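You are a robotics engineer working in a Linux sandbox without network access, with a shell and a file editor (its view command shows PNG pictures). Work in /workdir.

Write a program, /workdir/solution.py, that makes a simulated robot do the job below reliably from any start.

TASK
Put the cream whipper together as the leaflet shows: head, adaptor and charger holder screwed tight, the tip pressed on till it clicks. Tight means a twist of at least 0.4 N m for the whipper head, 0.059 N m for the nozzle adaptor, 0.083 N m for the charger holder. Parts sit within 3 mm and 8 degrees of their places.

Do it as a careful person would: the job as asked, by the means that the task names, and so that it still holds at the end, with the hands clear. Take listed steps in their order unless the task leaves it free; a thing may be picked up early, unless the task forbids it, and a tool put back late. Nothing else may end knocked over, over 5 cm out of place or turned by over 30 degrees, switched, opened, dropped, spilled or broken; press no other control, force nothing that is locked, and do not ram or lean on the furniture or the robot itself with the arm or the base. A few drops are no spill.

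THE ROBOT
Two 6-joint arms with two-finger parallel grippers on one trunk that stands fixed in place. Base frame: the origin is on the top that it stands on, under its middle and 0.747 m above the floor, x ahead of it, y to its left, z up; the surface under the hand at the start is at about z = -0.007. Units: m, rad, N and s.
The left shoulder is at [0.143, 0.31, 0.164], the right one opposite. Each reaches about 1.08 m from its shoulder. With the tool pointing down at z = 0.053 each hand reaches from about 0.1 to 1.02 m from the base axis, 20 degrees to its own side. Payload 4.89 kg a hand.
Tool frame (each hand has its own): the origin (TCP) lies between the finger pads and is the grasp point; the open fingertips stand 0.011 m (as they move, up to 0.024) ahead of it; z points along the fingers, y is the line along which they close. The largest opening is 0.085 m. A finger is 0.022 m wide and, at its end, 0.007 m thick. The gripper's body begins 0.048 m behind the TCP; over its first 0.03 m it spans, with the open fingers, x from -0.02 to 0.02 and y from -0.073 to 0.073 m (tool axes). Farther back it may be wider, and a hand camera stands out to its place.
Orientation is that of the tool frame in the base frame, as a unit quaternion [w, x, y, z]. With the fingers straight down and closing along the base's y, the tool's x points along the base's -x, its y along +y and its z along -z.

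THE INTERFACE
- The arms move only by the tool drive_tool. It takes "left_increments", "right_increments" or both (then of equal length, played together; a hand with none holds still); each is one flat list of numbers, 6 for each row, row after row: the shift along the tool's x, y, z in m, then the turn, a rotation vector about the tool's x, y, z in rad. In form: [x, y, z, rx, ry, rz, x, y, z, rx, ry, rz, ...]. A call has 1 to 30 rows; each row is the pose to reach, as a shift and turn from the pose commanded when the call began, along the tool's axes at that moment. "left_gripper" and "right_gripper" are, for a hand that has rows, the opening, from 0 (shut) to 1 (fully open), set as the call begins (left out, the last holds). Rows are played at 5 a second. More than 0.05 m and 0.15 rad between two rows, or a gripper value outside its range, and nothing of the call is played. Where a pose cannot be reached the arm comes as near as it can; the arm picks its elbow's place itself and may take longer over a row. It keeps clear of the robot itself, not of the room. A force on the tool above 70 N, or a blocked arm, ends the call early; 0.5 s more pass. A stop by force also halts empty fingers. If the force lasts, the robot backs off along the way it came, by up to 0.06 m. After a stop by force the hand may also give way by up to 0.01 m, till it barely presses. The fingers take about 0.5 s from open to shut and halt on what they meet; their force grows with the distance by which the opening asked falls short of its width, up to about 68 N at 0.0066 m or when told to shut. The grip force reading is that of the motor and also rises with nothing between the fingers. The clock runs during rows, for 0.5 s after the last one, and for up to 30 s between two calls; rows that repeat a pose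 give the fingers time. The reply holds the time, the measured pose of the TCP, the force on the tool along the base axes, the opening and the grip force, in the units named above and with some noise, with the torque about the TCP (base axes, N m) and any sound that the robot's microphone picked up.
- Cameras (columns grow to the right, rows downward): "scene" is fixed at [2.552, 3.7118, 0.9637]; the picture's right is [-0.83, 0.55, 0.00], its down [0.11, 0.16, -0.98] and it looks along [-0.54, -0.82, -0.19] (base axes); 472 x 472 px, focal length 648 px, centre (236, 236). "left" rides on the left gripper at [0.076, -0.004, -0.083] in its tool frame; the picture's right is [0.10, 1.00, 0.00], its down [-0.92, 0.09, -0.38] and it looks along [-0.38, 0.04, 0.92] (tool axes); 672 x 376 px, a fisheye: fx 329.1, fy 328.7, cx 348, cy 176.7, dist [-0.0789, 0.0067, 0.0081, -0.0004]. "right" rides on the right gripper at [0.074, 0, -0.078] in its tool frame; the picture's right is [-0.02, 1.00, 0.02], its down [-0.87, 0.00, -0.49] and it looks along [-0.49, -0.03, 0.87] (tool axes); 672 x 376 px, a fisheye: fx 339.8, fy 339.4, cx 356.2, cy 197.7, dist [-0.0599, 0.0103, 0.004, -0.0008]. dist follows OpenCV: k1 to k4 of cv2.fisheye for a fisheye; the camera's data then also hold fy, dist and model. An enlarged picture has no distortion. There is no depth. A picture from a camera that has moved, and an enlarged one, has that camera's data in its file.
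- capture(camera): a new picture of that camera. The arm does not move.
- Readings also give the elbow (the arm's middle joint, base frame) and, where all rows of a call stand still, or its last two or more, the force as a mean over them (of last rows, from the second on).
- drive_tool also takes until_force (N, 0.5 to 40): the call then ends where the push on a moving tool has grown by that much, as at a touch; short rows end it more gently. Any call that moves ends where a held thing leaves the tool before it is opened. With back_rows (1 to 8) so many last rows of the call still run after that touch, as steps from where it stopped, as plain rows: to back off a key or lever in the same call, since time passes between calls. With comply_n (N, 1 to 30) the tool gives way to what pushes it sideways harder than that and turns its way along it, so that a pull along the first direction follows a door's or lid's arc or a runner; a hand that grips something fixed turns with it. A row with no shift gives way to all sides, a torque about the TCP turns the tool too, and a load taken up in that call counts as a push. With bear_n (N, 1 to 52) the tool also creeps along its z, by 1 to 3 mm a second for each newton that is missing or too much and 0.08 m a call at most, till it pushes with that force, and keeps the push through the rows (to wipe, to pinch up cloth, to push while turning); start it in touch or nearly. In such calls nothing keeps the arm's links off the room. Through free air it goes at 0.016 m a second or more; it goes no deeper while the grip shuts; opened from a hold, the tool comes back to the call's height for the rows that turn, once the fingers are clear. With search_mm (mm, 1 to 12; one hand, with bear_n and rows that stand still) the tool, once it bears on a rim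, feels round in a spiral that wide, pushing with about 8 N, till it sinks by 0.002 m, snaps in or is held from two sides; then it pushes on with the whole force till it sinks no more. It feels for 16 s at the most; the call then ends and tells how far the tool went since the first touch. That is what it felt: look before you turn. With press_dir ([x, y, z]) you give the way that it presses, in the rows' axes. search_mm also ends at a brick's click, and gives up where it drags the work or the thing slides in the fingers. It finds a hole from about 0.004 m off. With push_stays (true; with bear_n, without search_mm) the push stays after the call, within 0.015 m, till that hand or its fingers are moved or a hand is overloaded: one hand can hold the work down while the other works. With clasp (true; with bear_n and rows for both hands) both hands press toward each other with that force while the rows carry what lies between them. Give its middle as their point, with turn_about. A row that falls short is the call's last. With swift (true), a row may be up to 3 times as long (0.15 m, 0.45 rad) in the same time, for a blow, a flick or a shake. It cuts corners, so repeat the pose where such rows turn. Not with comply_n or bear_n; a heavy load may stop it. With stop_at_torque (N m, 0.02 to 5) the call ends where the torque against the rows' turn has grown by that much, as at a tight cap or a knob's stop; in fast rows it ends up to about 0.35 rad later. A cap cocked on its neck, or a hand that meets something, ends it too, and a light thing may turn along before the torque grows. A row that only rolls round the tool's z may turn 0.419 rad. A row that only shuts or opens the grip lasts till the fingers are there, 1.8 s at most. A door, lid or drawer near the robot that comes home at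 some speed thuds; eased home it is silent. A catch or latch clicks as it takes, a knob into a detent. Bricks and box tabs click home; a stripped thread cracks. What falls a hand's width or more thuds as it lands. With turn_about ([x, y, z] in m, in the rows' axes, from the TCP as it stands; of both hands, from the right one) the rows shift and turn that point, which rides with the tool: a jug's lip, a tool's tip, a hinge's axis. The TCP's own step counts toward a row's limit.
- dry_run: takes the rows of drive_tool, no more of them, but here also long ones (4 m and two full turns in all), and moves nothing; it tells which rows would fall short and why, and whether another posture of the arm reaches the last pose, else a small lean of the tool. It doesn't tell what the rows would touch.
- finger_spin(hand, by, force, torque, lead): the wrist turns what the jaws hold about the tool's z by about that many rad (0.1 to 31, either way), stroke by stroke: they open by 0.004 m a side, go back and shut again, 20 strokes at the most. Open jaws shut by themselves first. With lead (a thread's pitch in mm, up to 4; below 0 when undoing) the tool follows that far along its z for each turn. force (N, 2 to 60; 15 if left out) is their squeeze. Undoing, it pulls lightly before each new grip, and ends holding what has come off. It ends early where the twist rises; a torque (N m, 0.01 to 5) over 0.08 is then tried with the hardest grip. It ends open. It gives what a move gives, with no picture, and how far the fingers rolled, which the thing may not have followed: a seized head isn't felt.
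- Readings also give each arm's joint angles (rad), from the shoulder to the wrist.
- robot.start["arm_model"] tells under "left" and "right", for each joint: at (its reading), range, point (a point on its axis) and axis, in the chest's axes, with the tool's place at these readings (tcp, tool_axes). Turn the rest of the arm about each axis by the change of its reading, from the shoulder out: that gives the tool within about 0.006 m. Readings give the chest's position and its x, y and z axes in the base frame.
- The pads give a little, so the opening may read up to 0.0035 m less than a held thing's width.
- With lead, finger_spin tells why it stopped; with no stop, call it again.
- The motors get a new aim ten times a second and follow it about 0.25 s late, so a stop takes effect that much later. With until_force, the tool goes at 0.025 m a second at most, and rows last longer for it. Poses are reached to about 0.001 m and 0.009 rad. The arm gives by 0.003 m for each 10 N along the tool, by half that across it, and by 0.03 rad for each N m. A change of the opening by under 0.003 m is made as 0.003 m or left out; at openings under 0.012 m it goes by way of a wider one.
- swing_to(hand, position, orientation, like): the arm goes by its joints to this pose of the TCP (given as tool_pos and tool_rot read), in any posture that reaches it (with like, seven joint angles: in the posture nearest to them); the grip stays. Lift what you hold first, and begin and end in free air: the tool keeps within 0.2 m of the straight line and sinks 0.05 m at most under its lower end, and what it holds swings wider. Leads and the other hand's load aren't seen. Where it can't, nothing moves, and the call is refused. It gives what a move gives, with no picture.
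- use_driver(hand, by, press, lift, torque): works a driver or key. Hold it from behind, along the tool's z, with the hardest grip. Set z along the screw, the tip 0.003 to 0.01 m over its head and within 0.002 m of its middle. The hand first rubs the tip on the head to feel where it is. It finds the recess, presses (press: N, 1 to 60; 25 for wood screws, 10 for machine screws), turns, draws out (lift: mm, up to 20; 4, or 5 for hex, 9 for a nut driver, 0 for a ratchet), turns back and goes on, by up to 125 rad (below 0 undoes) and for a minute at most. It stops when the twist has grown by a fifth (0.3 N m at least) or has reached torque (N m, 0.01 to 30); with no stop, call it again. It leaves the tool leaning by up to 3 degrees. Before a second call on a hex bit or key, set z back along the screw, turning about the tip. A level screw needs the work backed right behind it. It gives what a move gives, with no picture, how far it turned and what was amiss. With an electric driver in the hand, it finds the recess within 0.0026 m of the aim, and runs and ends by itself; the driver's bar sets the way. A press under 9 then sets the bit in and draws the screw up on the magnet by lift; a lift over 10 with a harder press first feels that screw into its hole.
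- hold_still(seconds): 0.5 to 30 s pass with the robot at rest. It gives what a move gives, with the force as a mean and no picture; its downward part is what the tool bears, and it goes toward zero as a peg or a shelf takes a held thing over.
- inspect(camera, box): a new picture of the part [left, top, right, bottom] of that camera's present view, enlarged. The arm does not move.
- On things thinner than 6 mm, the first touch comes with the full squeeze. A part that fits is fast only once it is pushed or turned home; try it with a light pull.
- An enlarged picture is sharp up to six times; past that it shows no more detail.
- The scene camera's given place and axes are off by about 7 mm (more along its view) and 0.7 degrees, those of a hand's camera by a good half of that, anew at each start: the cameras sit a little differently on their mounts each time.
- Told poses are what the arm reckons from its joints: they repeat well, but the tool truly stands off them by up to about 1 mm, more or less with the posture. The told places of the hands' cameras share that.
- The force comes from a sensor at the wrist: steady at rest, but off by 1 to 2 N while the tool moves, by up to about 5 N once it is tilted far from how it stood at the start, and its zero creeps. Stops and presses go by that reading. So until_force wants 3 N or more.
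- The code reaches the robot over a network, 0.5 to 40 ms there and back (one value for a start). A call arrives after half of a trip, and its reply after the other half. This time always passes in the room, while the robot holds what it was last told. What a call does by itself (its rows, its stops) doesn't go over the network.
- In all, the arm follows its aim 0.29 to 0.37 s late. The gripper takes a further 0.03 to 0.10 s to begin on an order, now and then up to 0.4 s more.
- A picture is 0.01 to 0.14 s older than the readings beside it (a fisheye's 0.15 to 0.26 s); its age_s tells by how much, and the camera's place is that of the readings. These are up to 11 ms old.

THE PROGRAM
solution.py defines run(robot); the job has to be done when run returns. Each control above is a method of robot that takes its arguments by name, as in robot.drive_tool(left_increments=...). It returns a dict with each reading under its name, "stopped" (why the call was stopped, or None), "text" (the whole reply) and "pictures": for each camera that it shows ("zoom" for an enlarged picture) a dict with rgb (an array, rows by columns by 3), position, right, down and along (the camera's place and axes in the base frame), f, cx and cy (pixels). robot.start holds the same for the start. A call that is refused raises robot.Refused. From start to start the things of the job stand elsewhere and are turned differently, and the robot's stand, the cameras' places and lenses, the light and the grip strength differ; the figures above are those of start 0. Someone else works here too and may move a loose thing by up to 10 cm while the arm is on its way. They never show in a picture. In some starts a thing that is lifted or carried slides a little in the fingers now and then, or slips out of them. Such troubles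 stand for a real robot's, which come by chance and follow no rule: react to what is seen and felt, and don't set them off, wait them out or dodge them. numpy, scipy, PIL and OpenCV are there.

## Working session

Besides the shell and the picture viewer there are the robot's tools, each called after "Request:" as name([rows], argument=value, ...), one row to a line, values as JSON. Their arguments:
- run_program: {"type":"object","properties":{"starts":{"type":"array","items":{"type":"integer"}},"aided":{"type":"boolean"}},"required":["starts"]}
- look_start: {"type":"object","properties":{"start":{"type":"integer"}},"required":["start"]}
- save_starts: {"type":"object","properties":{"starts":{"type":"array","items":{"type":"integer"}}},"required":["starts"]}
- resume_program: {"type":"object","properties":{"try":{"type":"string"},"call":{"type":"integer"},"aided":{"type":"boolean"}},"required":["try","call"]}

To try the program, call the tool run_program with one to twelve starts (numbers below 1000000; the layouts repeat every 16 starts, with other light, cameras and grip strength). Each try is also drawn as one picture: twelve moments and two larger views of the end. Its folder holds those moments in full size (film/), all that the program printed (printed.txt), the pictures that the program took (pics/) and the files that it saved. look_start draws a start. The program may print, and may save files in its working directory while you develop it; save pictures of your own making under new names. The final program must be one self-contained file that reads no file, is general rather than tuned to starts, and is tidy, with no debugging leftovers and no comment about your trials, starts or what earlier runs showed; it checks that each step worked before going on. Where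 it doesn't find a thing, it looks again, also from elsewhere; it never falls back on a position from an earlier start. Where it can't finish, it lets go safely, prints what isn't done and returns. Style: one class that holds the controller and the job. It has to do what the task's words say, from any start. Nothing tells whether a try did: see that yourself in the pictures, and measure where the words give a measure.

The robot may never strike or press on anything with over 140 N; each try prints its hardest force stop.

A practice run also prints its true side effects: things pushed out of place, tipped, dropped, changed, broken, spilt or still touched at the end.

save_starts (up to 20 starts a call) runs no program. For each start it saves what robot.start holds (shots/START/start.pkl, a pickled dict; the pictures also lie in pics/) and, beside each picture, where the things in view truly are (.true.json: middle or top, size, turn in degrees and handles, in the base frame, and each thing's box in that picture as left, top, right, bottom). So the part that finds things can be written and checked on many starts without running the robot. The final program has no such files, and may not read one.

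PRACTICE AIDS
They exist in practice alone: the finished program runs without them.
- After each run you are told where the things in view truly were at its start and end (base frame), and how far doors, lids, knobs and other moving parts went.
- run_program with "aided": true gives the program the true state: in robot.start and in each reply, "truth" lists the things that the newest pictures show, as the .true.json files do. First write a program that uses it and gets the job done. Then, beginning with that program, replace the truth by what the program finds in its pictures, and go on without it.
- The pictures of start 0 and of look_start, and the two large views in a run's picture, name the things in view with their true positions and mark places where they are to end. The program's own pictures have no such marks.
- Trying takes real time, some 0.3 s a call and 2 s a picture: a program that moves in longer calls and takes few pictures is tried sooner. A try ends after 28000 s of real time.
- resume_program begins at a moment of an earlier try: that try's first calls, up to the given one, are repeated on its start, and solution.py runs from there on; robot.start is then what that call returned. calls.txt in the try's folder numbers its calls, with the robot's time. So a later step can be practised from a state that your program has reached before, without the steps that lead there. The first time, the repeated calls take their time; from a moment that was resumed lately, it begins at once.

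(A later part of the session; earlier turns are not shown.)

```bash
cd /workdir; wc -l src/*.py; cat src/00_head.py; cat src/45_act.py
```

```text
   168 src/00_head.py
   457 src/10_robot.py
   282 src/20_vision.py
   346 src/30_find.py
   359 src/40_handle.py
   378 src/45_act.py
   170 src/50_job.py
  2160 total
"""Puts a cream whipper together with two arms: one steadies the bottle, the other fits the parts."""
import contextlib
import functools
import itertools
from types import SimpleNamespace

import cv2
import numpy as np
from scipy import ndimage
from scipy.sparse.csgraph import dijkstra
from scipy.spatial.distance import cdist
from scipy.spatial.transform import Rotation

MM = 0.001
UP = np.array([0.0, 0.0, 1.0])
HANDS = ("left", "right")
OTHER = {"left": "right", "right": "left"}

# The right arm; the left one is its mirror image.
MIRROR = {"left": np.array([1.0, -1.0, 1.0]), "right": np.ones(3)}
SHOULDER = np.array([0.06, -0.42, 0.164])
UPPER_ARM, FOREARM, WRIST_SIDE, WRIST_LINK, HAND_LENGTH = 0.425, 0.392, 0.134, 0.1, 0.2423
THICKEST = 0.062
JOINT_LOW = np.array([-1.6, -1.5, 0.25, -1.05, 0.3, -2.98])
JOINT_HIGH = np.array([2.3, 1.85, 2.78, 4.65, 2.84, 2.98])
JOINT_WEIGHT = np.array([1, 1, 1, 0.5, 0.5, 0.3])
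DRAWN_UP = (-0.2, 0.95, 0.75, np.pi / 2)
OPEN = 0.085
JAW_PLAY = 0.012
TIP_GIVE = 0.7 * MM
STAND_OFF = 0.055
RIM_HEIGHT = 0.1
HOLD_HEIGHT, HOLD_SHORT = 0.072, 0.012
MIDDLE = np.array([0.35, 0.0, 0.0])
LOOKOUT = np.array([0.24, -0.15, 0.38])
SPACING = 0.035
PICTURE = np.array([672, 376])
ATTEMPTS = 16
STROKES, BOUTS = 45, 3

# The cells of the maps that are made of the table.
CELL = 0.004
MAP = np.dstack(np.meshgrid(np.arange(-0.5, 0.9, CELL), np.arange(-0.84, 0.84, CELL), [0.0], indexing="ij"))

# Half sections of the round things, upright as they go on the whipper: (radius, height) in mm.
# All sizes share one scale, which is measured.
PROFILES = {
    "bottle": [(0, 0), (28.5, 0), (28.5, 95), (27.6, 101), (22, 107.5), (22, 122), (19.2, 122), (19.2, 20), (0, 20)],
    "gasket": [(14.03, 0), (17.6, 0), (18.3, 6.5), (22, 6.5), (22, 9.4), (14.03, 9.4)],
    "head": [(23, 0), (27.1, 0), (27.1, 23.5), (24.9, 26.5), (0, 26.5), (0, 18), (23, 18)],
    "piston": [(0, 0), (2.9, 0), (3.65, 0.9), (3.65, 10), (5.72, 10), (5.72, 20.7), (4.9, 21.7), (1.85, 21.7),
               (1.85, 19), (0, 19)],
    "adaptor": [(6.9, 0), (8.7, 0), (9.5, 0.9), (9.5, 28.1), (8.7, 29), (4.05, 29), (4.05, 37.2), (3.3, 38), (2, 38),
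                (2, 26), (6.9, 26)],
    "charger": [(0, 0), (3.3, 0), (3.95, 0.7), (3.95, 11.3), (6.7, 15), (8.45, 20), (8.45, 51.5), (7.3, 56.2),
                (4, 59.9), (0, 61)],
    "holder": [(9.8, 0), (12.3, 0), (12.3, 28.5), (12, 30), (12, 64), (11.1, 68.7), (10.65, 69.3), (6.8, 72), (0, 72),
               (0, 66), (9.6, 62)],
    "tip": [(5.2, 0), (7.55, 0), (7.55, 13.3), (6.8, 17), (8, 24.7), (7.65, 31), (5.2, 39.6), (3.6, 39.6), (4.2, 1.2)],
    "valve port": [(0, 26), (6.2, 26), (6.2, 37), (5.67, 39.65), (4.8, 39.65), (4.1, 38), (4.1, 28), (0, 28)],
    "gas port": [(0, 26), (9, 26), (9, 35), (8.3, 37.8), (5.9, 37.8), (4.4, 35.8), (4.4, 27), (0, 27)],
    "lever": [(0, 0), (3.8, 0), (3.8, 15.5), (0, 15.5)],
}
PARTS = ("bottle", "gasket", "head", "piston", "adaptor", "charger", "holder", "tip")
PORTS = {"valve port": -16.05, "gas port": 15.05}
LEVER = np.array([(0, 13, 28.5), (0, 28, 29.5), (0, 40.5, 21), (0, 47.3, 5.3)])

# How parts can come to rest: where the vertical then lies in a part's frame, as tilt and bearing in degrees.
RESTS = dict.fromkeys(PARTS, [(0, 0), (180, 0), (90, 0)]) | {
    "bottle": [(0, 0), (90, 0)],
    "gasket": [(0, 0), (180, 0), (90, 0), (22, 0), (158, 0)],
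    "head": [(0, 0), (180, 0), (164, 270), (159, 90), (146, 90), (132, 226), (132, 314), (113, 216), (113, 324),
             *((90, bearing) for bearing in range(-30, 211, 30))],
}

# How much of a part's outline must be found for it to count as seen, and by what factor for that to be sure.
LEAST_FIT = dict.fromkeys(PARTS, 0.125) | {"bottle": 0.2, "gasket": 0.2, "head": 0.14}
SURE = 1.7

# Heights on a part in mm: the lowest that the fingertips may come, and the band that the pads can hold.
GRIPS = {"bottle": (77, 70, 96), "gasket": (4.3, 3, 9.4), "head": (6, 0, 23.5), "piston": (13, 10, 20.7),
         "adaptor": (13, 1, 28), "charger": (34, 20, 51.5), "holder": (44, 30, 64), "tip": (17, 20, 33)}

# What a part goes on, and in mm from that: its axis' offset, and the heights of its foot where it
# can first touch, where it rests by itself, and where it is home.
SEATS = {"gasket": ("bottle", 0, 122, 120, 115.5), "head": ("bottle", 0, 125, 119, 110.4),
         "piston": ("head", -16.05, 39.7, 29.6, 29.6), "adaptor": ("head", -16.05, 51.3, 32.5, 26),
         "charger": ("head", 15.05, 37.8, 25.6, 25.6), "holder": ("head", 15.05, 86.6, 34, 26.2),
         "tip": ("head", -16.05, 64, 60, 55)}

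# Of the parts that are screwed on, the thread's pitch in mm and the twist in N m that counts as tight.
PITCHES = {"head": 2.45, "adaptor": 2.0, "holder": 2.0}
TWISTS = {"head": 0.4, "adaptor": 0.059, "holder": 0.083}

# The forces in N with which the other parts are pushed home, one after the other.
PUSHES = {"gasket": (32, 50), "piston": (32, 50), "charger": (10,), "tip": (32, 50, 52)}

# How far from upright, in degrees, a part may be put down on the table, the best first.
TILTS = dict.fromkeys(PARTS, (0, 90)) | {"gasket": (0, 30, 60, 75, 85), "head": (0, 20, 40, 55, 164)}


def unit(v):
    return np.asarray(v, float) / np.linalg.norm(v, axis=-1, keepdims=True)


def heading(angle):
    return np.stack([np.cos(angle), np.sin(angle), np.zeros_like(angle, dtype=float)], -1)


def pose(position, z=UP, x=(1.0, 0.0, 0.0)):
    """Frames at a position with the given z axis and an x axis as near to x as can be."""
    position, z, x = np.broadcast_arrays(np.asarray(position, float), unit(z), np.asarray(x, float))
    y = unit(np.cross(z, x))
    frames = np.zeros(z.shape[:-1] + (4, 4))
    frames[..., :3, :] = np.stack([np.cross(y, z), y, z, position], -1)
    frames[..., 3, 3] = 1
    return frames


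def motion(shift=(0, 0, 0), turn=(0, 0, 0)):
    frame = np.eye(4)
    frame[:3, :3] = Rotation.from_rotvec(turn).as_matrix()
    frame[:3, 3] = shift
    return frame


def step_between(a, b):
    """The shift and turn that lead from frame a to frame b, along the axes of a."""
    change = np.linalg.inv(a) @ b
    return np.concatenate([change[..., :3, 3], Rotation.from_matrix(change[..., :3, :3]).as_rotvec()], -1)


def shifted(frame, shift):
    frame = frame.copy()
    frame[..., :3, 3] += shift
    return frame


def placed(frame, points):
    return np.asarray(points, float) @ frame[:3, :3].T + frame[:3, 3]


def seen_from(frame, points):
    return (np.asarray(points, float) - frame[:3, 3]) @ frame[:3, :3]


def grid(*axes):
    return np.stack(np.meshgrid(*axes, indexing="ij"), -1).reshape(-1, len(axes)).astype(float)


def plan_distance(points, a, b):
    """Seen from above, how far points are from each of the lines from a to b."""
    offsets, spans = (points - a[:, None])[..., :2], (b - a)[:, None, :2]
    part = np.clip(np.sum(offsets * spans, 2) / (np.sum(spans * spans, 2) + 1e-12), 0, 1)
    return np.linalg.norm(offsets - part[..., None] * spans, axis=2)


def from_shoulder(hand, points):
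    """Seen from above, how far points are from an arm's shoulder."""
    return np.linalg.norm((points - SHOULDER * MIRROR[hand])[..., :2], axis=-1)


def beads(a, b, radius):
    """Balls (x, y, z, radius) that fill a rod from a to b."""
    count = int(np.linalg.norm(np.subtract(b, a)) / radius * 1.5) + 2
    return np.column_stack([np.linspace(a, b, count), np.full(count, radius)])



    # ------------------------------------------------------------------ taking and putting down

    def grasp(self, hand, name, carried=False):
        """Shuts the jaws on a part and checks that it is between them."""
        self.set_jaws(hand, 0)
        tool, width = self.tool(hand), self.width(hand)
        wanted, across = self.span(name, tool), not self.lengthwise(name, tool)
        if not (0.2 * wanted if name == "gasket" else wanted - 5 * MM) < width < wanted + 3 * MM:
            self.set_jaws(hand, max(width, wanted) + JAW_PLAY)
            self.forget(name)
            raise RuntimeError(f"the {name} is not between the fingers")
        frame = np.linalg.inv(tool) @ (self.gripped(name, tool) if name == "gasket" and across else self.parts[name])
        if carried and across:
            frame = pose(frame[:3, 3] * [1, 0, 1], frame[:3, 2] * [1, 0, 1], frame[:3, 0])
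        self.held[hand] = SimpleNamespace(name=name, frame=frame, width=width, span=wanted, pick=tool, carried=carried,
                                          squash=width / wanted if name == "gasket" and across else 1.0)

    def lost(self, hand):
        return abs(self.width(hand) - self.held[hand].width) > 4 * MM

    def release(self, hand):
        """Opens the jaws and lifts them clear of the part."""
        name, frame = self.held[hand].name, self.tool(hand) @ self.held[hand].frame
        self.set_jaws(hand, self.held[hand].span + JAW_PLAY)
        self.held[hand] = None
        self.note(name, frame)
        if not self.withdraw(hand, UP * self.hover(name)):
            self.withdraw(hand, -0.04 * self.tool(hand)[:3, 2])

    def measure_grip(self, hand):
        """Sees how a carried part sits in the fingers; gives how far its foot is from where it was thought to be."""
        grip = self.held[hand]
        view = self.zoom_on(hand, grip.name, self.tool(hand) @ grip.frame)
        if self.lost(hand):
            raise RuntimeError(f"the {grip.name} has left the fingers")
        before, pivot = view.tool @ grip.frame, view.tool @ motion(UP * 0.015)
        spread = np.array([MM, 0.4 * MM, MM, 0.01, 0.05, 0.03 if grip.name == "head" else 0.01, 0])
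        fit = self.fit_part([view], grip.name, before, pivot, spread, grip.squash)
        slid = self.fit_part([view], grip.name, before, pivot, spread * [3, 1, 3, 1, 3, 1, 0], grip.squash)
        if slid.quality > max(1.2 * fit.quality, 1.8 * LEAST_FIT[grip.name]):
            fit = slid
        if fit.quality < LEAST_FIT[grip.name]:
            raise RuntimeError(f"the {grip.name} can't be made out in the fingers")
        grip.frame = np.linalg.inv(view.tool) @ fit.frame
        return np.linalg.norm((fit.frame - before)[:3, 3])

    def take(self, hand, name, pick):
        width, grip = self.span(name, pick), np.linalg.inv(self.parts[name]) @ pick
        self.park(OTHER[hand], self.parts[name][:3, 3])
        self.set_jaws(hand, width + 2 * JAW_PLAY)
        self.go(hand, shifted(pick, UP * self.hover(name)))
        self.sight(hand, name)
        pick = self.parts[name] @ grip
        self.set_jaws(hand, width + JAW_PLAY)
        self.align(hand, shifted(pick, UP * (self.hover(name) - 0.012)), 0.7 * MM)
        self.lower(hand, (self.tool(hand) - pick)[2, 3], 0.025, until_force=6)
        if (self.tool(hand) - pick)[2, 3] > 3 * MM:
            self.forget(name)
            raise RuntimeError(f"the fingers met something above the {name}")
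        self.grasp(hand, name, carried=True)
        self.lower(hand, -self.hover(name))
        self.measure_grip(hand)

    def put_down(self, hand, frame):
        """Puts the carried part down on the table in a given frame, by feel alone if it can't be made out."""
        grip = self.held[hand]
        self.go(hand, shifted(frame, UP * 0.03) @ np.linalg.inv(grip.frame))
        with contextlib.suppress(RuntimeError):
            self.measure_grip(hand)
            self.align(hand, shifted(frame, UP * 0.008) @ np.linalg.inv(grip.frame), 2 * MM)
        self.touch(hand, (self.tool(hand) @ grip.frame - frame)[2, 3] + 4 * MM, 0.008)
        self.release(hand)
        self.forget(grip.name)

    def put_aside(self, hand):
        """Puts the carried part down as it lay, at its old place or at another that is free."""
        grip = self.held[hand]
        self.note(grip.name, grip.pick @ grip.frame)
        spots = self.handy_spots(grip.name)
        if self.random.random() > self.variety:
            spots = np.vstack([self.footprint(grip.name, self.parts[grip.name]), spots])
        score, frame = self.choose_stand(hand, grip.name, grip.pick, np.eye(4), spots, self.obstacles(hand))
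        if score == -np.inf:
            raise RuntimeError(f"there is no place to put the {grip.name} down")
        self.put_down(hand, frame)

    def drag(self, name):
        """Draws a part that is hemmed in a little way into the open."""
        choice = self.choose_drag(name)
        if not choice:
            raise RuntimeError(f"no hand gets at the {name}")
        hand, tool, shift = choice
        self.park(OTHER[hand], self.parts[name][:3, 3])
        self.set_jaws(hand, 0)
        self.go(hand, shifted(tool, UP * 0.03))
        self.align(hand, shifted(tool, UP * 0.008), MM)
        if self.touch(hand, 0.014, 0.008):
            way = np.outer(np.linspace(0, 1, 13), shift) - UP * 2 * MM
            self.drive(hand, np.hstack([way @ tool[:3, :3], 0 * way]), until_force=20)
            self.note(name, shifted(self.parts[name], 0.55 * shift))
        self.withdraw(hand, UP * 0.03)
        self.forget(name)

    def relocate(self, name, spots=None):
        """Moves a part to one of the spots, or to where it is easier to take, and finds it there."""
        if spots is None:
            spots = self.handy_spots(name)
        move = self.choose_move(name, spots, self.free_hands())
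        if not move and self.steadied():
            self.let_go()
            move = self.choose_move(name, spots, HANDS)
        if move:
            hand, pick, frame = move
            place = frame @ np.linalg.inv(self.parts[name]) @ pick
            self.take(hand, name, pick)
            self.put_down(hand, pose(frame[:3, 3], frame[:3, 2], (place @ self.held[hand].frame)[:3, 0]))
        else:
            self.drag(name)
        self.locate(name)

    def locate(self, name):
        if name not in self.parts and not self.search(name):
            self.let_go()
            raise RuntimeError(f"the {name} is nowhere to be seen")

    # ------------------------------------------------------------------ steadying the bottle

    def steadied(self):
        return self.helper is not None and self.held[self.helper] is not None and not self.held[self.helper].carried

    def helping_arm(self):
        """Balls that fill the helping arm while it steadies the bottle."""
        if self.hold is None:
            return np.zeros((0, 4))
        return self.arm_balls(self.helper, self.hold, 2 * self.radius("bottle"))

    def top_part(self):
        return "head" if "head" in self.fitted else "bottle"

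    def arrange(self):
        """Sees to it that the bottle stands where one hand can steady it and the other can work on it."""
        def in_place():
            frame = self.parts["bottle"]
            return self.site is not None and frame[2, 2] > 0.99 and np.linalg.norm(frame[:3, 3] - self.site) < 0.008

        self.locate("bottle")
        for _ in range(4):
            if self.steadied() or in_place():
                return
            self.hold = self.site = None
            found = self.choose_site()
            if len(self.fitted) > 1 and not found:
                break
            if not in_place():
                self.relocate("bottle", self.site[None] if found else None)
        raise RuntimeError("the bottle can't be steadied")

    def steady(self):
        if self.steadied():
            return
        hand = self.helper
        self.park(self.worker)
        self.set_jaws(hand, OPEN)
        hold = self.skeleton(hand, self.hold)[0][0]
        self.go(hand, self.before_hold(hand, self.hold))
        hold = shifted(hold, (self.parts["bottle"][:3, 3] - self.site) * [1, 1, 0])
        self.sight(hand, self.top_part())
        self.align(hand, hold @ motion(-UP * (STAND_OFF - 0.005)), MM)
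        try:
            self.align(hand, hold, MM)
            self.grasp(hand, "bottle")
        except RuntimeError:
            self.set_jaws(hand, OPEN)
            self.withdraw(hand, -hold[:3, 2] * STAND_OFF)
            raise

    def let_go(self):
        if self.steadied():
            self.park(self.worker)
            self.set_jaws(self.helper, OPEN)
            self.held[self.helper] = None
            self.withdraw(self.helper, -self.tool(self.helper)[:3, 2] * STAND_OFF)

    # ------------------------------------------------------------------ fitting the parts

    def foot_above(self, hand, stage):
        grip = self.held[hand]
        return (self.tool(hand) @ grip.frame)[2, 3] - self.seat(grip.name, stage)[2]

    def set_on(self, name):
        """Carries the part in the working hand to its seat and lowers it as far as it goes."""
        hand, grip = self.worker, self.held[self.worker]
        for _ in range(4):
            score, place = self.choose_place(hand, name, grip.frame, self.joints(hand), self.helping_arm(), -MM)
            if score == -np.inf:
                raise RuntimeError(f"the {name} can't be set on in this grip")
            self.go(hand, shifted(place, self.seat(name, 0) - self.seat(name, 1) + UP * 0.02), low=True)
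            if self.measure_grip(hand) < 2 * MM:
                break
        frame = pose(self.seat(name, 0) + UP * 0.005, UP, (self.tool(hand) @ grip.frame)[:3, 0])
        self.align(hand, frame @ np.linalg.inv(grip.frame))
        self.touch(hand, self.foot_above(hand, 2) + 2 * MM)
        if name == "tip":
            self.press(hand, 26)
        if self.foot_above(hand, 1) > {"gasket": 4, "adaptor": 8, "holder": 8}.get(name, 2) * MM:
            self.press(hand, {"piston": 20, "tip": 36}.get(name, 10), search_mm=3)
        if self.lost(hand) or self.foot_above(hand, 0) > {"gasket": 2, "tip": -1.5}.get(name, -1) * MM:
            raise RuntimeError(f"the {name} did not go on")
        grip.carried = False
        self.note(name, self.tool(hand) @ grip.frame)

    def summit(self, name):
        """The way from a part's foot to the middle of its top; of the head, to the top of its valve port."""
        if name == "head":
            return self.parts[name][:3, 0] * PORTS["valve port"] * MM * self.scale + UP * self.length("valve port")
        return UP * self.length(name)

    def come_over(self, name, offset, opening, closed, turning=False):
        """Brings the working hand, pointing down, over a part on the whipper.

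        Gives how far it has to go down for the fingertips to be at an offset from the part's foot.
        """
        hand, frame = self.worker, self.parts[name]
        foot = np.r_[self.seat(name, 1)[:2], frame[2, 3]]
        frames = pose(foot + offset + UP * self.fingertip(closed), -UP, heading(np.radians(np.arange(0, 360, 5))))
        q = self.solve(hand, frames)
        room = self.clearance(hand, q, self.obstacles(hand, [name, "bottle", "gasket"]), opening, closed)
        if name == "head" and turning:
            room[np.abs(frames[:, :3, 1] @ frame[:3, 1]) > 0.65] = -1
        ease = self.roll_left(hand, q) if turning else -np.abs(q - self.joints(hand))[:, 5]
        best = np.argmax(100 * np.minimum(room, 0.006) + 0.1 * np.nan_to_num(ease))
        if room[best] < -MM:
            raise RuntimeError(f"there is no room above the {name}")
        drop = (self.summit(name) - offset)[2] + self.radius(name) * np.hypot(*frame[:2, 2]) + 0.008
        self.set_jaws(hand, opening)
        self.go(hand, shifted(frames[best], UP * (drop + 0.014)), low=True)
        self.align(hand, shifted(frames[best], UP * drop), 0.35 * MM if turning else 0.7 * MM)
        return (self.tool(hand) - frames[best])[2, 3]

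    def reach_round(self, name):
        """Puts the open fingers round a part on the whipper from above, with the wrist wound back."""
        hand, width = self.worker, 2 * self.radius(name)
        if self.held[hand]:
            self.release(hand)
        self.parts[name][2, 3] = min(self.parts[name][2, 3], self.seat(name, 1)[2])
        height = (GRIPS[name][0] + 1) * MM * self.scale
        drop = self.come_over(name, UP * height, width + JAW_PLAY, width, turning=True)
        if self.lower(hand, drop, 0.025, until_force=6)["stopped"]:
            self.forget(name)
            raise RuntimeError(f"the fingers met something above the {name}")

    def wind_down(self, name):
        """Screws a part down in long strokes until the twist rises."""
        hand = self.worker
        for _ in range(16):
            if not self.held[hand] or self.roll_left(hand, self.joints(hand)) < 0.5:
                self.reach_round(name)
                self.grasp(hand, name)
            angle = min(self.roll_left(hand, self.joints(hand)), 2.99)
            sink = PITCHES[name] * MM * self.scale * angle / (2 * np.pi)
            if self.turn(hand, self.seat(name, 1), angle, sink, stop_at_torque=0.3)["stopped"]:
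                break
        self.reach_round(name)

    def spin_down(self, name):
        """Spins a light part down between the fingers until the twist rises."""
        hand = self.worker
        self.reach_round(name)
        self.grasp(hand, name)
        force, torque = (25, 0.25) if name == "holder" else (15, 0.1)
        lead = PITCHES[name] * self.scale
        for _ in range(3):
            reply = self.call("finger_spin", hand=hand, by=30, force=force, torque=torque, lead=lead)
            if "stopped" in reply["text"]:
                break
        self.note(name, self.tool(hand) @ self.held[hand].frame)
        self.held[hand] = None
        if self.roll_left(hand, self.joints(hand)) < 0.7:
            self.roll(hand, -1.2)

    def work_free(self, name):
        """Works a part past a stiff spot with short, firm twists, easing off after each, until it turns lightly."""
        hand, opening = self.worker, 2 * self.radius(name) + JAW_PLAY / 2
        self.reach_round(name)
        unloaded, stroke, light = self.twist(hand), 0.15, 0.0
        for _ in range(STROKES):
            if self.roll_left(hand, self.joints(hand)) < 0.5:
                self.set_jaws(hand, opening)
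                self.roll(hand, -2.8)
            if self.roll(hand, stroke, opening=0)["stopped"] or light > 1.2:
                break
            twist = self.twist(hand) - unloaded
            light = light + stroke if twist < 0.2 else 0.0
            if not light:
                self.drive(hand, [(0, 0, 0, 0, 0, 0.01), (0, 0, 0, 0, 0, 0.06 * (twist < 0.52) - stroke)], opening)
                stroke = np.clip(stroke + 0.05 * (0.8 - twist), 0.12, 0.3)
        self.set_jaws(hand, opening)

    def tighten(self, name):
        """Twists the part between the fingers a little at a time, well past tight; gives the twist that it took."""
        hand, twists = self.worker, [0.0]
        self.rest()
        unloaded = self.twist(hand)
        self.grasp(hand, name)
        for _ in range(25):
            self.drive(hand, [(0, 0, 0, 0, 0, 0.02)] * 3)
            twists.append(self.twist(hand) - unloaded)
            if min(twists[-2:]) > max(2 * TWISTS[name], TWISTS[name] + 0.1):
                break
        self.release(hand)
        return sorted(twists)[-2]

    def feel_top(self, name, forces=()):
        """Finds a part's height with the fingertips on its top, after pushing it harder and harder till it is home."""
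        hand, home = self.worker, self.seat(name, 2)
        opening = 0.03 * self.scale if name == "gasket" else 0.0
        self.come_over(name, self.summit(name), opening, opening)
        to_foot = self.fingertip(opening) - TIP_GIVE * (1 + max(forces, default=0) / 50) + self.summit(name)[2]

        def gap():
            return self.tool(hand)[2, 3] - to_foot - home[2]

        touched = self.touch(hand, gap() + 5 * MM)
        for force in forces:
            if touched and not {"tip": self.clicked, "gasket": force > forces[0] and gap() < 1.5 * MM}.get(name):
                self.press(hand, force, rows=20 if force > 50 else 8)
        height = gap()
        self.withdraw(hand, UP * 0.04)
        self.note(name, pose(home + UP * height, UP, self.parts[name][:3, 0]))
        if not touched or height < -4.5 * MM:
            self.forget(name)
            raise RuntimeError(f"the {name} is not on its seat")

    def check_gasket(self):
        """Makes sure that the gasket's flange shows all round the bottle's mouth."""
        frame = self.parts["gasket"]
        self.set_jaws(self.worker, 2 * (self.radius("gasket") + JAW_PLAY))
        view = self.zoom_on(self.worker, "gasket", frame)
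        ring = placed(frame, (18 * heading(np.arange(36) * np.pi / 18) + 9.4 * UP) * MM * self.scale)
        tones = self.sample(view.tone, self.project(view, ring[~self.behind_fingers(view, ring)]))
        if self.likeness("gasket", tones).mean() < 0.65:
            self.forget("gasket")
            raise RuntimeError("the gasket is not on its seat")

    def is_home(self, name):
        return self.parts[name][2, 3] - self.seat(name, 2)[2] < 2.6 * MM

    def screw(self, name):
        """Screws a part down as far as it goes and finds out how far that is."""
        (self.wind_down if name == "head" else self.spin_down)(name)
        twist = self.tighten(name)
        if name == "head":
            self.measure(name)
            miss = (self.parts[name][:3, 3] - self.seat(name, 2)) * [1, 1, 0]
            self.note("bottle", shifted(self.parts["bottle"], miss))
        self.feel_top(name)
        if twist < 1.2 * TWISTS[name]:
            raise RuntimeError(f"the {name} is not tight")

    def fasten(self, name):
        """Screws or pushes a part home and checks that it got there."""
        hand = self.worker
        if name in TWISTS:
            self.screw(name)
            for _ in range(BOUTS):
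                if name == "holder" and not self.is_home(name):
                    self.work_free(name)
                    self.screw(name)
        else:
            if self.held[hand]:
                self.release(hand)
            self.feel_top(name, PUSHES[name])
        if not self.is_home(name):
            raise RuntimeError(f"the {name} is not home")
        if name == "gasket":
            self.check_gasket()
        self.fitted[name] = np.linalg.inv(self.parts["bottle"]) @ self.parts[name]
```

```bash
cd /workdir; cat src/50_job.py; cat dev/f.sh; cat dev/ed.py
```

```text
    # ------------------------------------------------------------------ the job

    def calibrate(self, hand):
        """Learns how a camera sits on its hand and how it shows the table; gives its views all round."""
        self.set_jaws(hand, OPEN)
        pads = [self.zoom(hand, placed(self.tool(hand), (0, y, -0.005)), 0.028) for y in (-0.046, 0.046)]
        self.mount[hand] = self.fit_mount(pads)
        views = self.look_round(hand, LOOKOUT * MIRROR[hand])
        tones = []
        for view in views:
            pixels = self.project(view, grid(np.arange(0.1, 0.4, 0.01), np.arange(-0.3, 0.3, 0.01), [self.table]))
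            tones.append(self.sample(view.tone, pixels)[self.sample(view.clear.astype(np.float32), pixels, 0) > 0.9])
        self.table_tone[hand, True] = np.median(np.vstack(tones), 0)
        for view in views:
            self.balance(view)
        below = np.r_[self.tool(hand)[:2, 3], self.table]
        patch = below + grid(*[np.linspace(-0.05, 0.05, 20)] * 2, [0])
        pair = self.zoom(hand, below, 0.1), views[-1]
        close, wide = (self.sample(view.tone, self.project(view, patch)) for view in pair)
        self.table_tone[hand, False] = np.median(close - wide, 0)
        return views

    def feel_table(self, views):
        """Finds the table's height with the fingertips, at a bare spot."""
        spots, room = self.free_spots(self.surroundings())
        room = np.minimum(room, self.on_map(ndimage.distance_transform_edt(self.bare_map(views) > 0.5) * CELL, spots))
        spots = spots[np.argsort(0.1 * np.linalg.norm(spots - (0.35, 0, 0), axis=1) - np.minimum(room, 0.06))[:20]]
        for spot, hand in itertools.product(spots, HANDS):
            q = self.solve(hand, pose(spot + UP * 0.045, -UP, heading(np.arange(12) * np.pi / 6)))
            free = self.clearance(hand, q, np.vstack([self.surroundings(), self.standing_by(OTHER[hand])]), 0.0) > 0.02
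            if free.any():
                self.park(OTHER[hand])
                self.set_jaws(hand, 0)
                self.go(hand, min(q[free], key=lambda posture: np.abs(posture - self.joints(hand)).max()))
                touched = self.touch(hand, 0.04)
                height = self.tool(hand)[2, 3] - self.fingertip(0.0) + TIP_GIVE
                self.withdraw(hand, UP * 0.05)
                if touched:
                    self.table = height
                    return
        raise RuntimeError("the table was not felt")

    def survey(self):
        """Finds the room's fixed things and all the parts."""
        for hand in HANDS:
            self.unfold(hand)
            self.withdraw(hand, UP * max(LOOKOUT[2] - 0.01 - self.tool(hand)[2, 3], 0))
        for hand in sorted(HANDS, key=lambda hand: -self.tool(hand)[1, 3] * MIRROR[hand][1]):
            self.go(hand, pose(LOOKOUT * MIRROR[hand], -UP, (-1, 0, 0)))
        self.table_tone = {}
        views = [view for hand in HANDS for view in self.calibrate(hand)]
        self.find_table(views)
        self.find_wall(views, self.find_leaflet(views))
        self.rule_out(views, self.leaflet)
        self.parts = {}
        tall = self.sightings("bottle", views)[:2]
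        self.clutter = np.vstack([self.part_balls("bottle", pose(point)) for point in tall])
        self.feel_table(views)
        for name in ("gasket", "piston", "adaptor", "charger", "bottle", "holder", "tip", "head"):
            if name == "bottle":
                self.clutter = self.clutter[:0]
            if self.find(name, self.sightings(name, views)) or self.search(name):
                self.rule_out(views, self.part_balls(name, self.parts[name]))
            elif name in ("gasket", "bottle"):
                raise RuntimeError(f"the {name} is nowhere to be seen")
        self.find_clutter(views)

    def bring(self, name):
        """Takes a part to its seat, by way of another place or attitude if it can't be taken as it lies."""
        for _ in range(4):
            pick = self.choose_pick(self.worker, name, self.helping_arm())
            if pick is not None:
                self.steady()
                self.measure(self.top_part())
                self.take(self.worker, name, pick)
                return self.set_on(name)
            self.relocate(name)
        raise RuntimeError(f"no grip takes the {name} to its seat")

    def add(self, name):
        self.clicked = False
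        self.arrange()
        self.locate(name)
        if not self.on_seat(name):
            self.bring(name)
        elif not self.steadied():
            self.steady()
            self.measure(self.top_part())
        self.fasten(name)

    def lift_clear(self, hand):
        """Raises a hand that is close to something."""
        for _ in range(2):
            room = self.clearance(hand, self.joints(hand), self.surroundings(), load=self.load(hand))[0]
            if room < 0.02 and self.tool(hand)[2, 3] < 0.35:
                self.withdraw(hand, UP * 0.05)

    def recover(self):
        """After a mishap, lifts the working hands clear and puts down what is still carried."""
        self.rest()
        for hand, grip in self.held.items():
            if hand == self.helper and self.steadied():
                continue
            if grip and self.lost(hand):
                self.held[hand] = None
                self.note(grip.name, self.tool(hand) @ grip.frame)
                self.forget(grip.name)
            elif grip and not grip.carried:
                self.release(hand)
            self.lift_clear(hand)
            if self.held[hand]:
                self.put_aside(hand)

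    def start_afresh(self, name):
        """After repeated setbacks, doubts where a part was seen and thinks again about how to hold the bottle."""
        self.let_go()
        self.locate("bottle")
        if name in self.parts and not self.on_seat(name):
            self.forget(name)
            del self.last_seen[name]
        self.locate(name)
        self.choose_site()

    def persist(self, step, *arguments):
        """Tries a step until it has worked, each time a little differently; tells whether it did."""
        for attempt in range(ATTEMPTS):
            self.variety = min(0.06 * attempt, 0.5)
            try:
                if attempt:
                    self.recover()
                if attempt % 4 == 3 and arguments:
                    self.start_afresh(*arguments)
                step(*arguments)
                return True
            except Exception as error:
                self.report(error)
        return False

    @staticmethod
    def report(error):
        print(f"Setback: {error}")

    def clear_away(self):
        self.recover()
        self.let_go()
        for hand in HANDS:
            self.park(hand)

    def give_up(self):
        """Sets down whatever is still held, straight under where it is, and takes the hands off it."""
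        for hand, grip in self.held.items():
            if grip:
                if grip.carried:
                    self.touch(hand, self.lowest_point(grip.name, self.tool(hand) @ grip.frame) - self.table, 0.025)
                self.set_jaws(hand, grip.span + JAW_PLAY)
                self.held[hand] = None
                self.withdraw(hand, -self.tool(hand)[:3, 2] * STAND_OFF)

    def assemble(self):
        if self.persist(self.survey):
            all(self.persist(self.add, name) for name in PARTS[1:])
        if not self.persist(self.clear_away):
            self.give_up()
        missing = [name for name in PARTS if name not in self.fitted]
        print(f"Not done: {', '.join(missing)} not fitted." if missing else "The whipper is put together.")


def run(robot):
    WhipperAssembler(robot).assemble()
#!/bin/bash
cd /workdir/dev; ./mk.sh ../src/[0-5]*.py full.py "$@"; python3 -m py_compile ../solution.py; python3 -m pyflakes ../solution.py 2>/dev/null
def sub(path, old, new, count=1):
    s=open(path).read(); assert old in s, (path, old[:70]); open(path,'w').write(s.replace(old,new,count))
def redef(path, name, text):
    """replace a method (with its decorator) by text"""
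    import re
    s=open(path).read(); m=re.search(r'(    @staticmethod\n)?    def '+name+r'\(.*?(?=\n    (def |@|# ---)|\n\ndef |\Z)',s,re.S); assert m,name
    open(path,'w').write(s[:m.start()]+(text.strip('\n')+'\n' if text.strip() else '')+s[m.end()+(0 if text.strip() else 1):])
H,R,V,F,A,C,J=('/workdir/src/'+n+'.py' for n in ('00_head','10_robot','20_vision','30_find','40_handle','45_act','50_job'))
```

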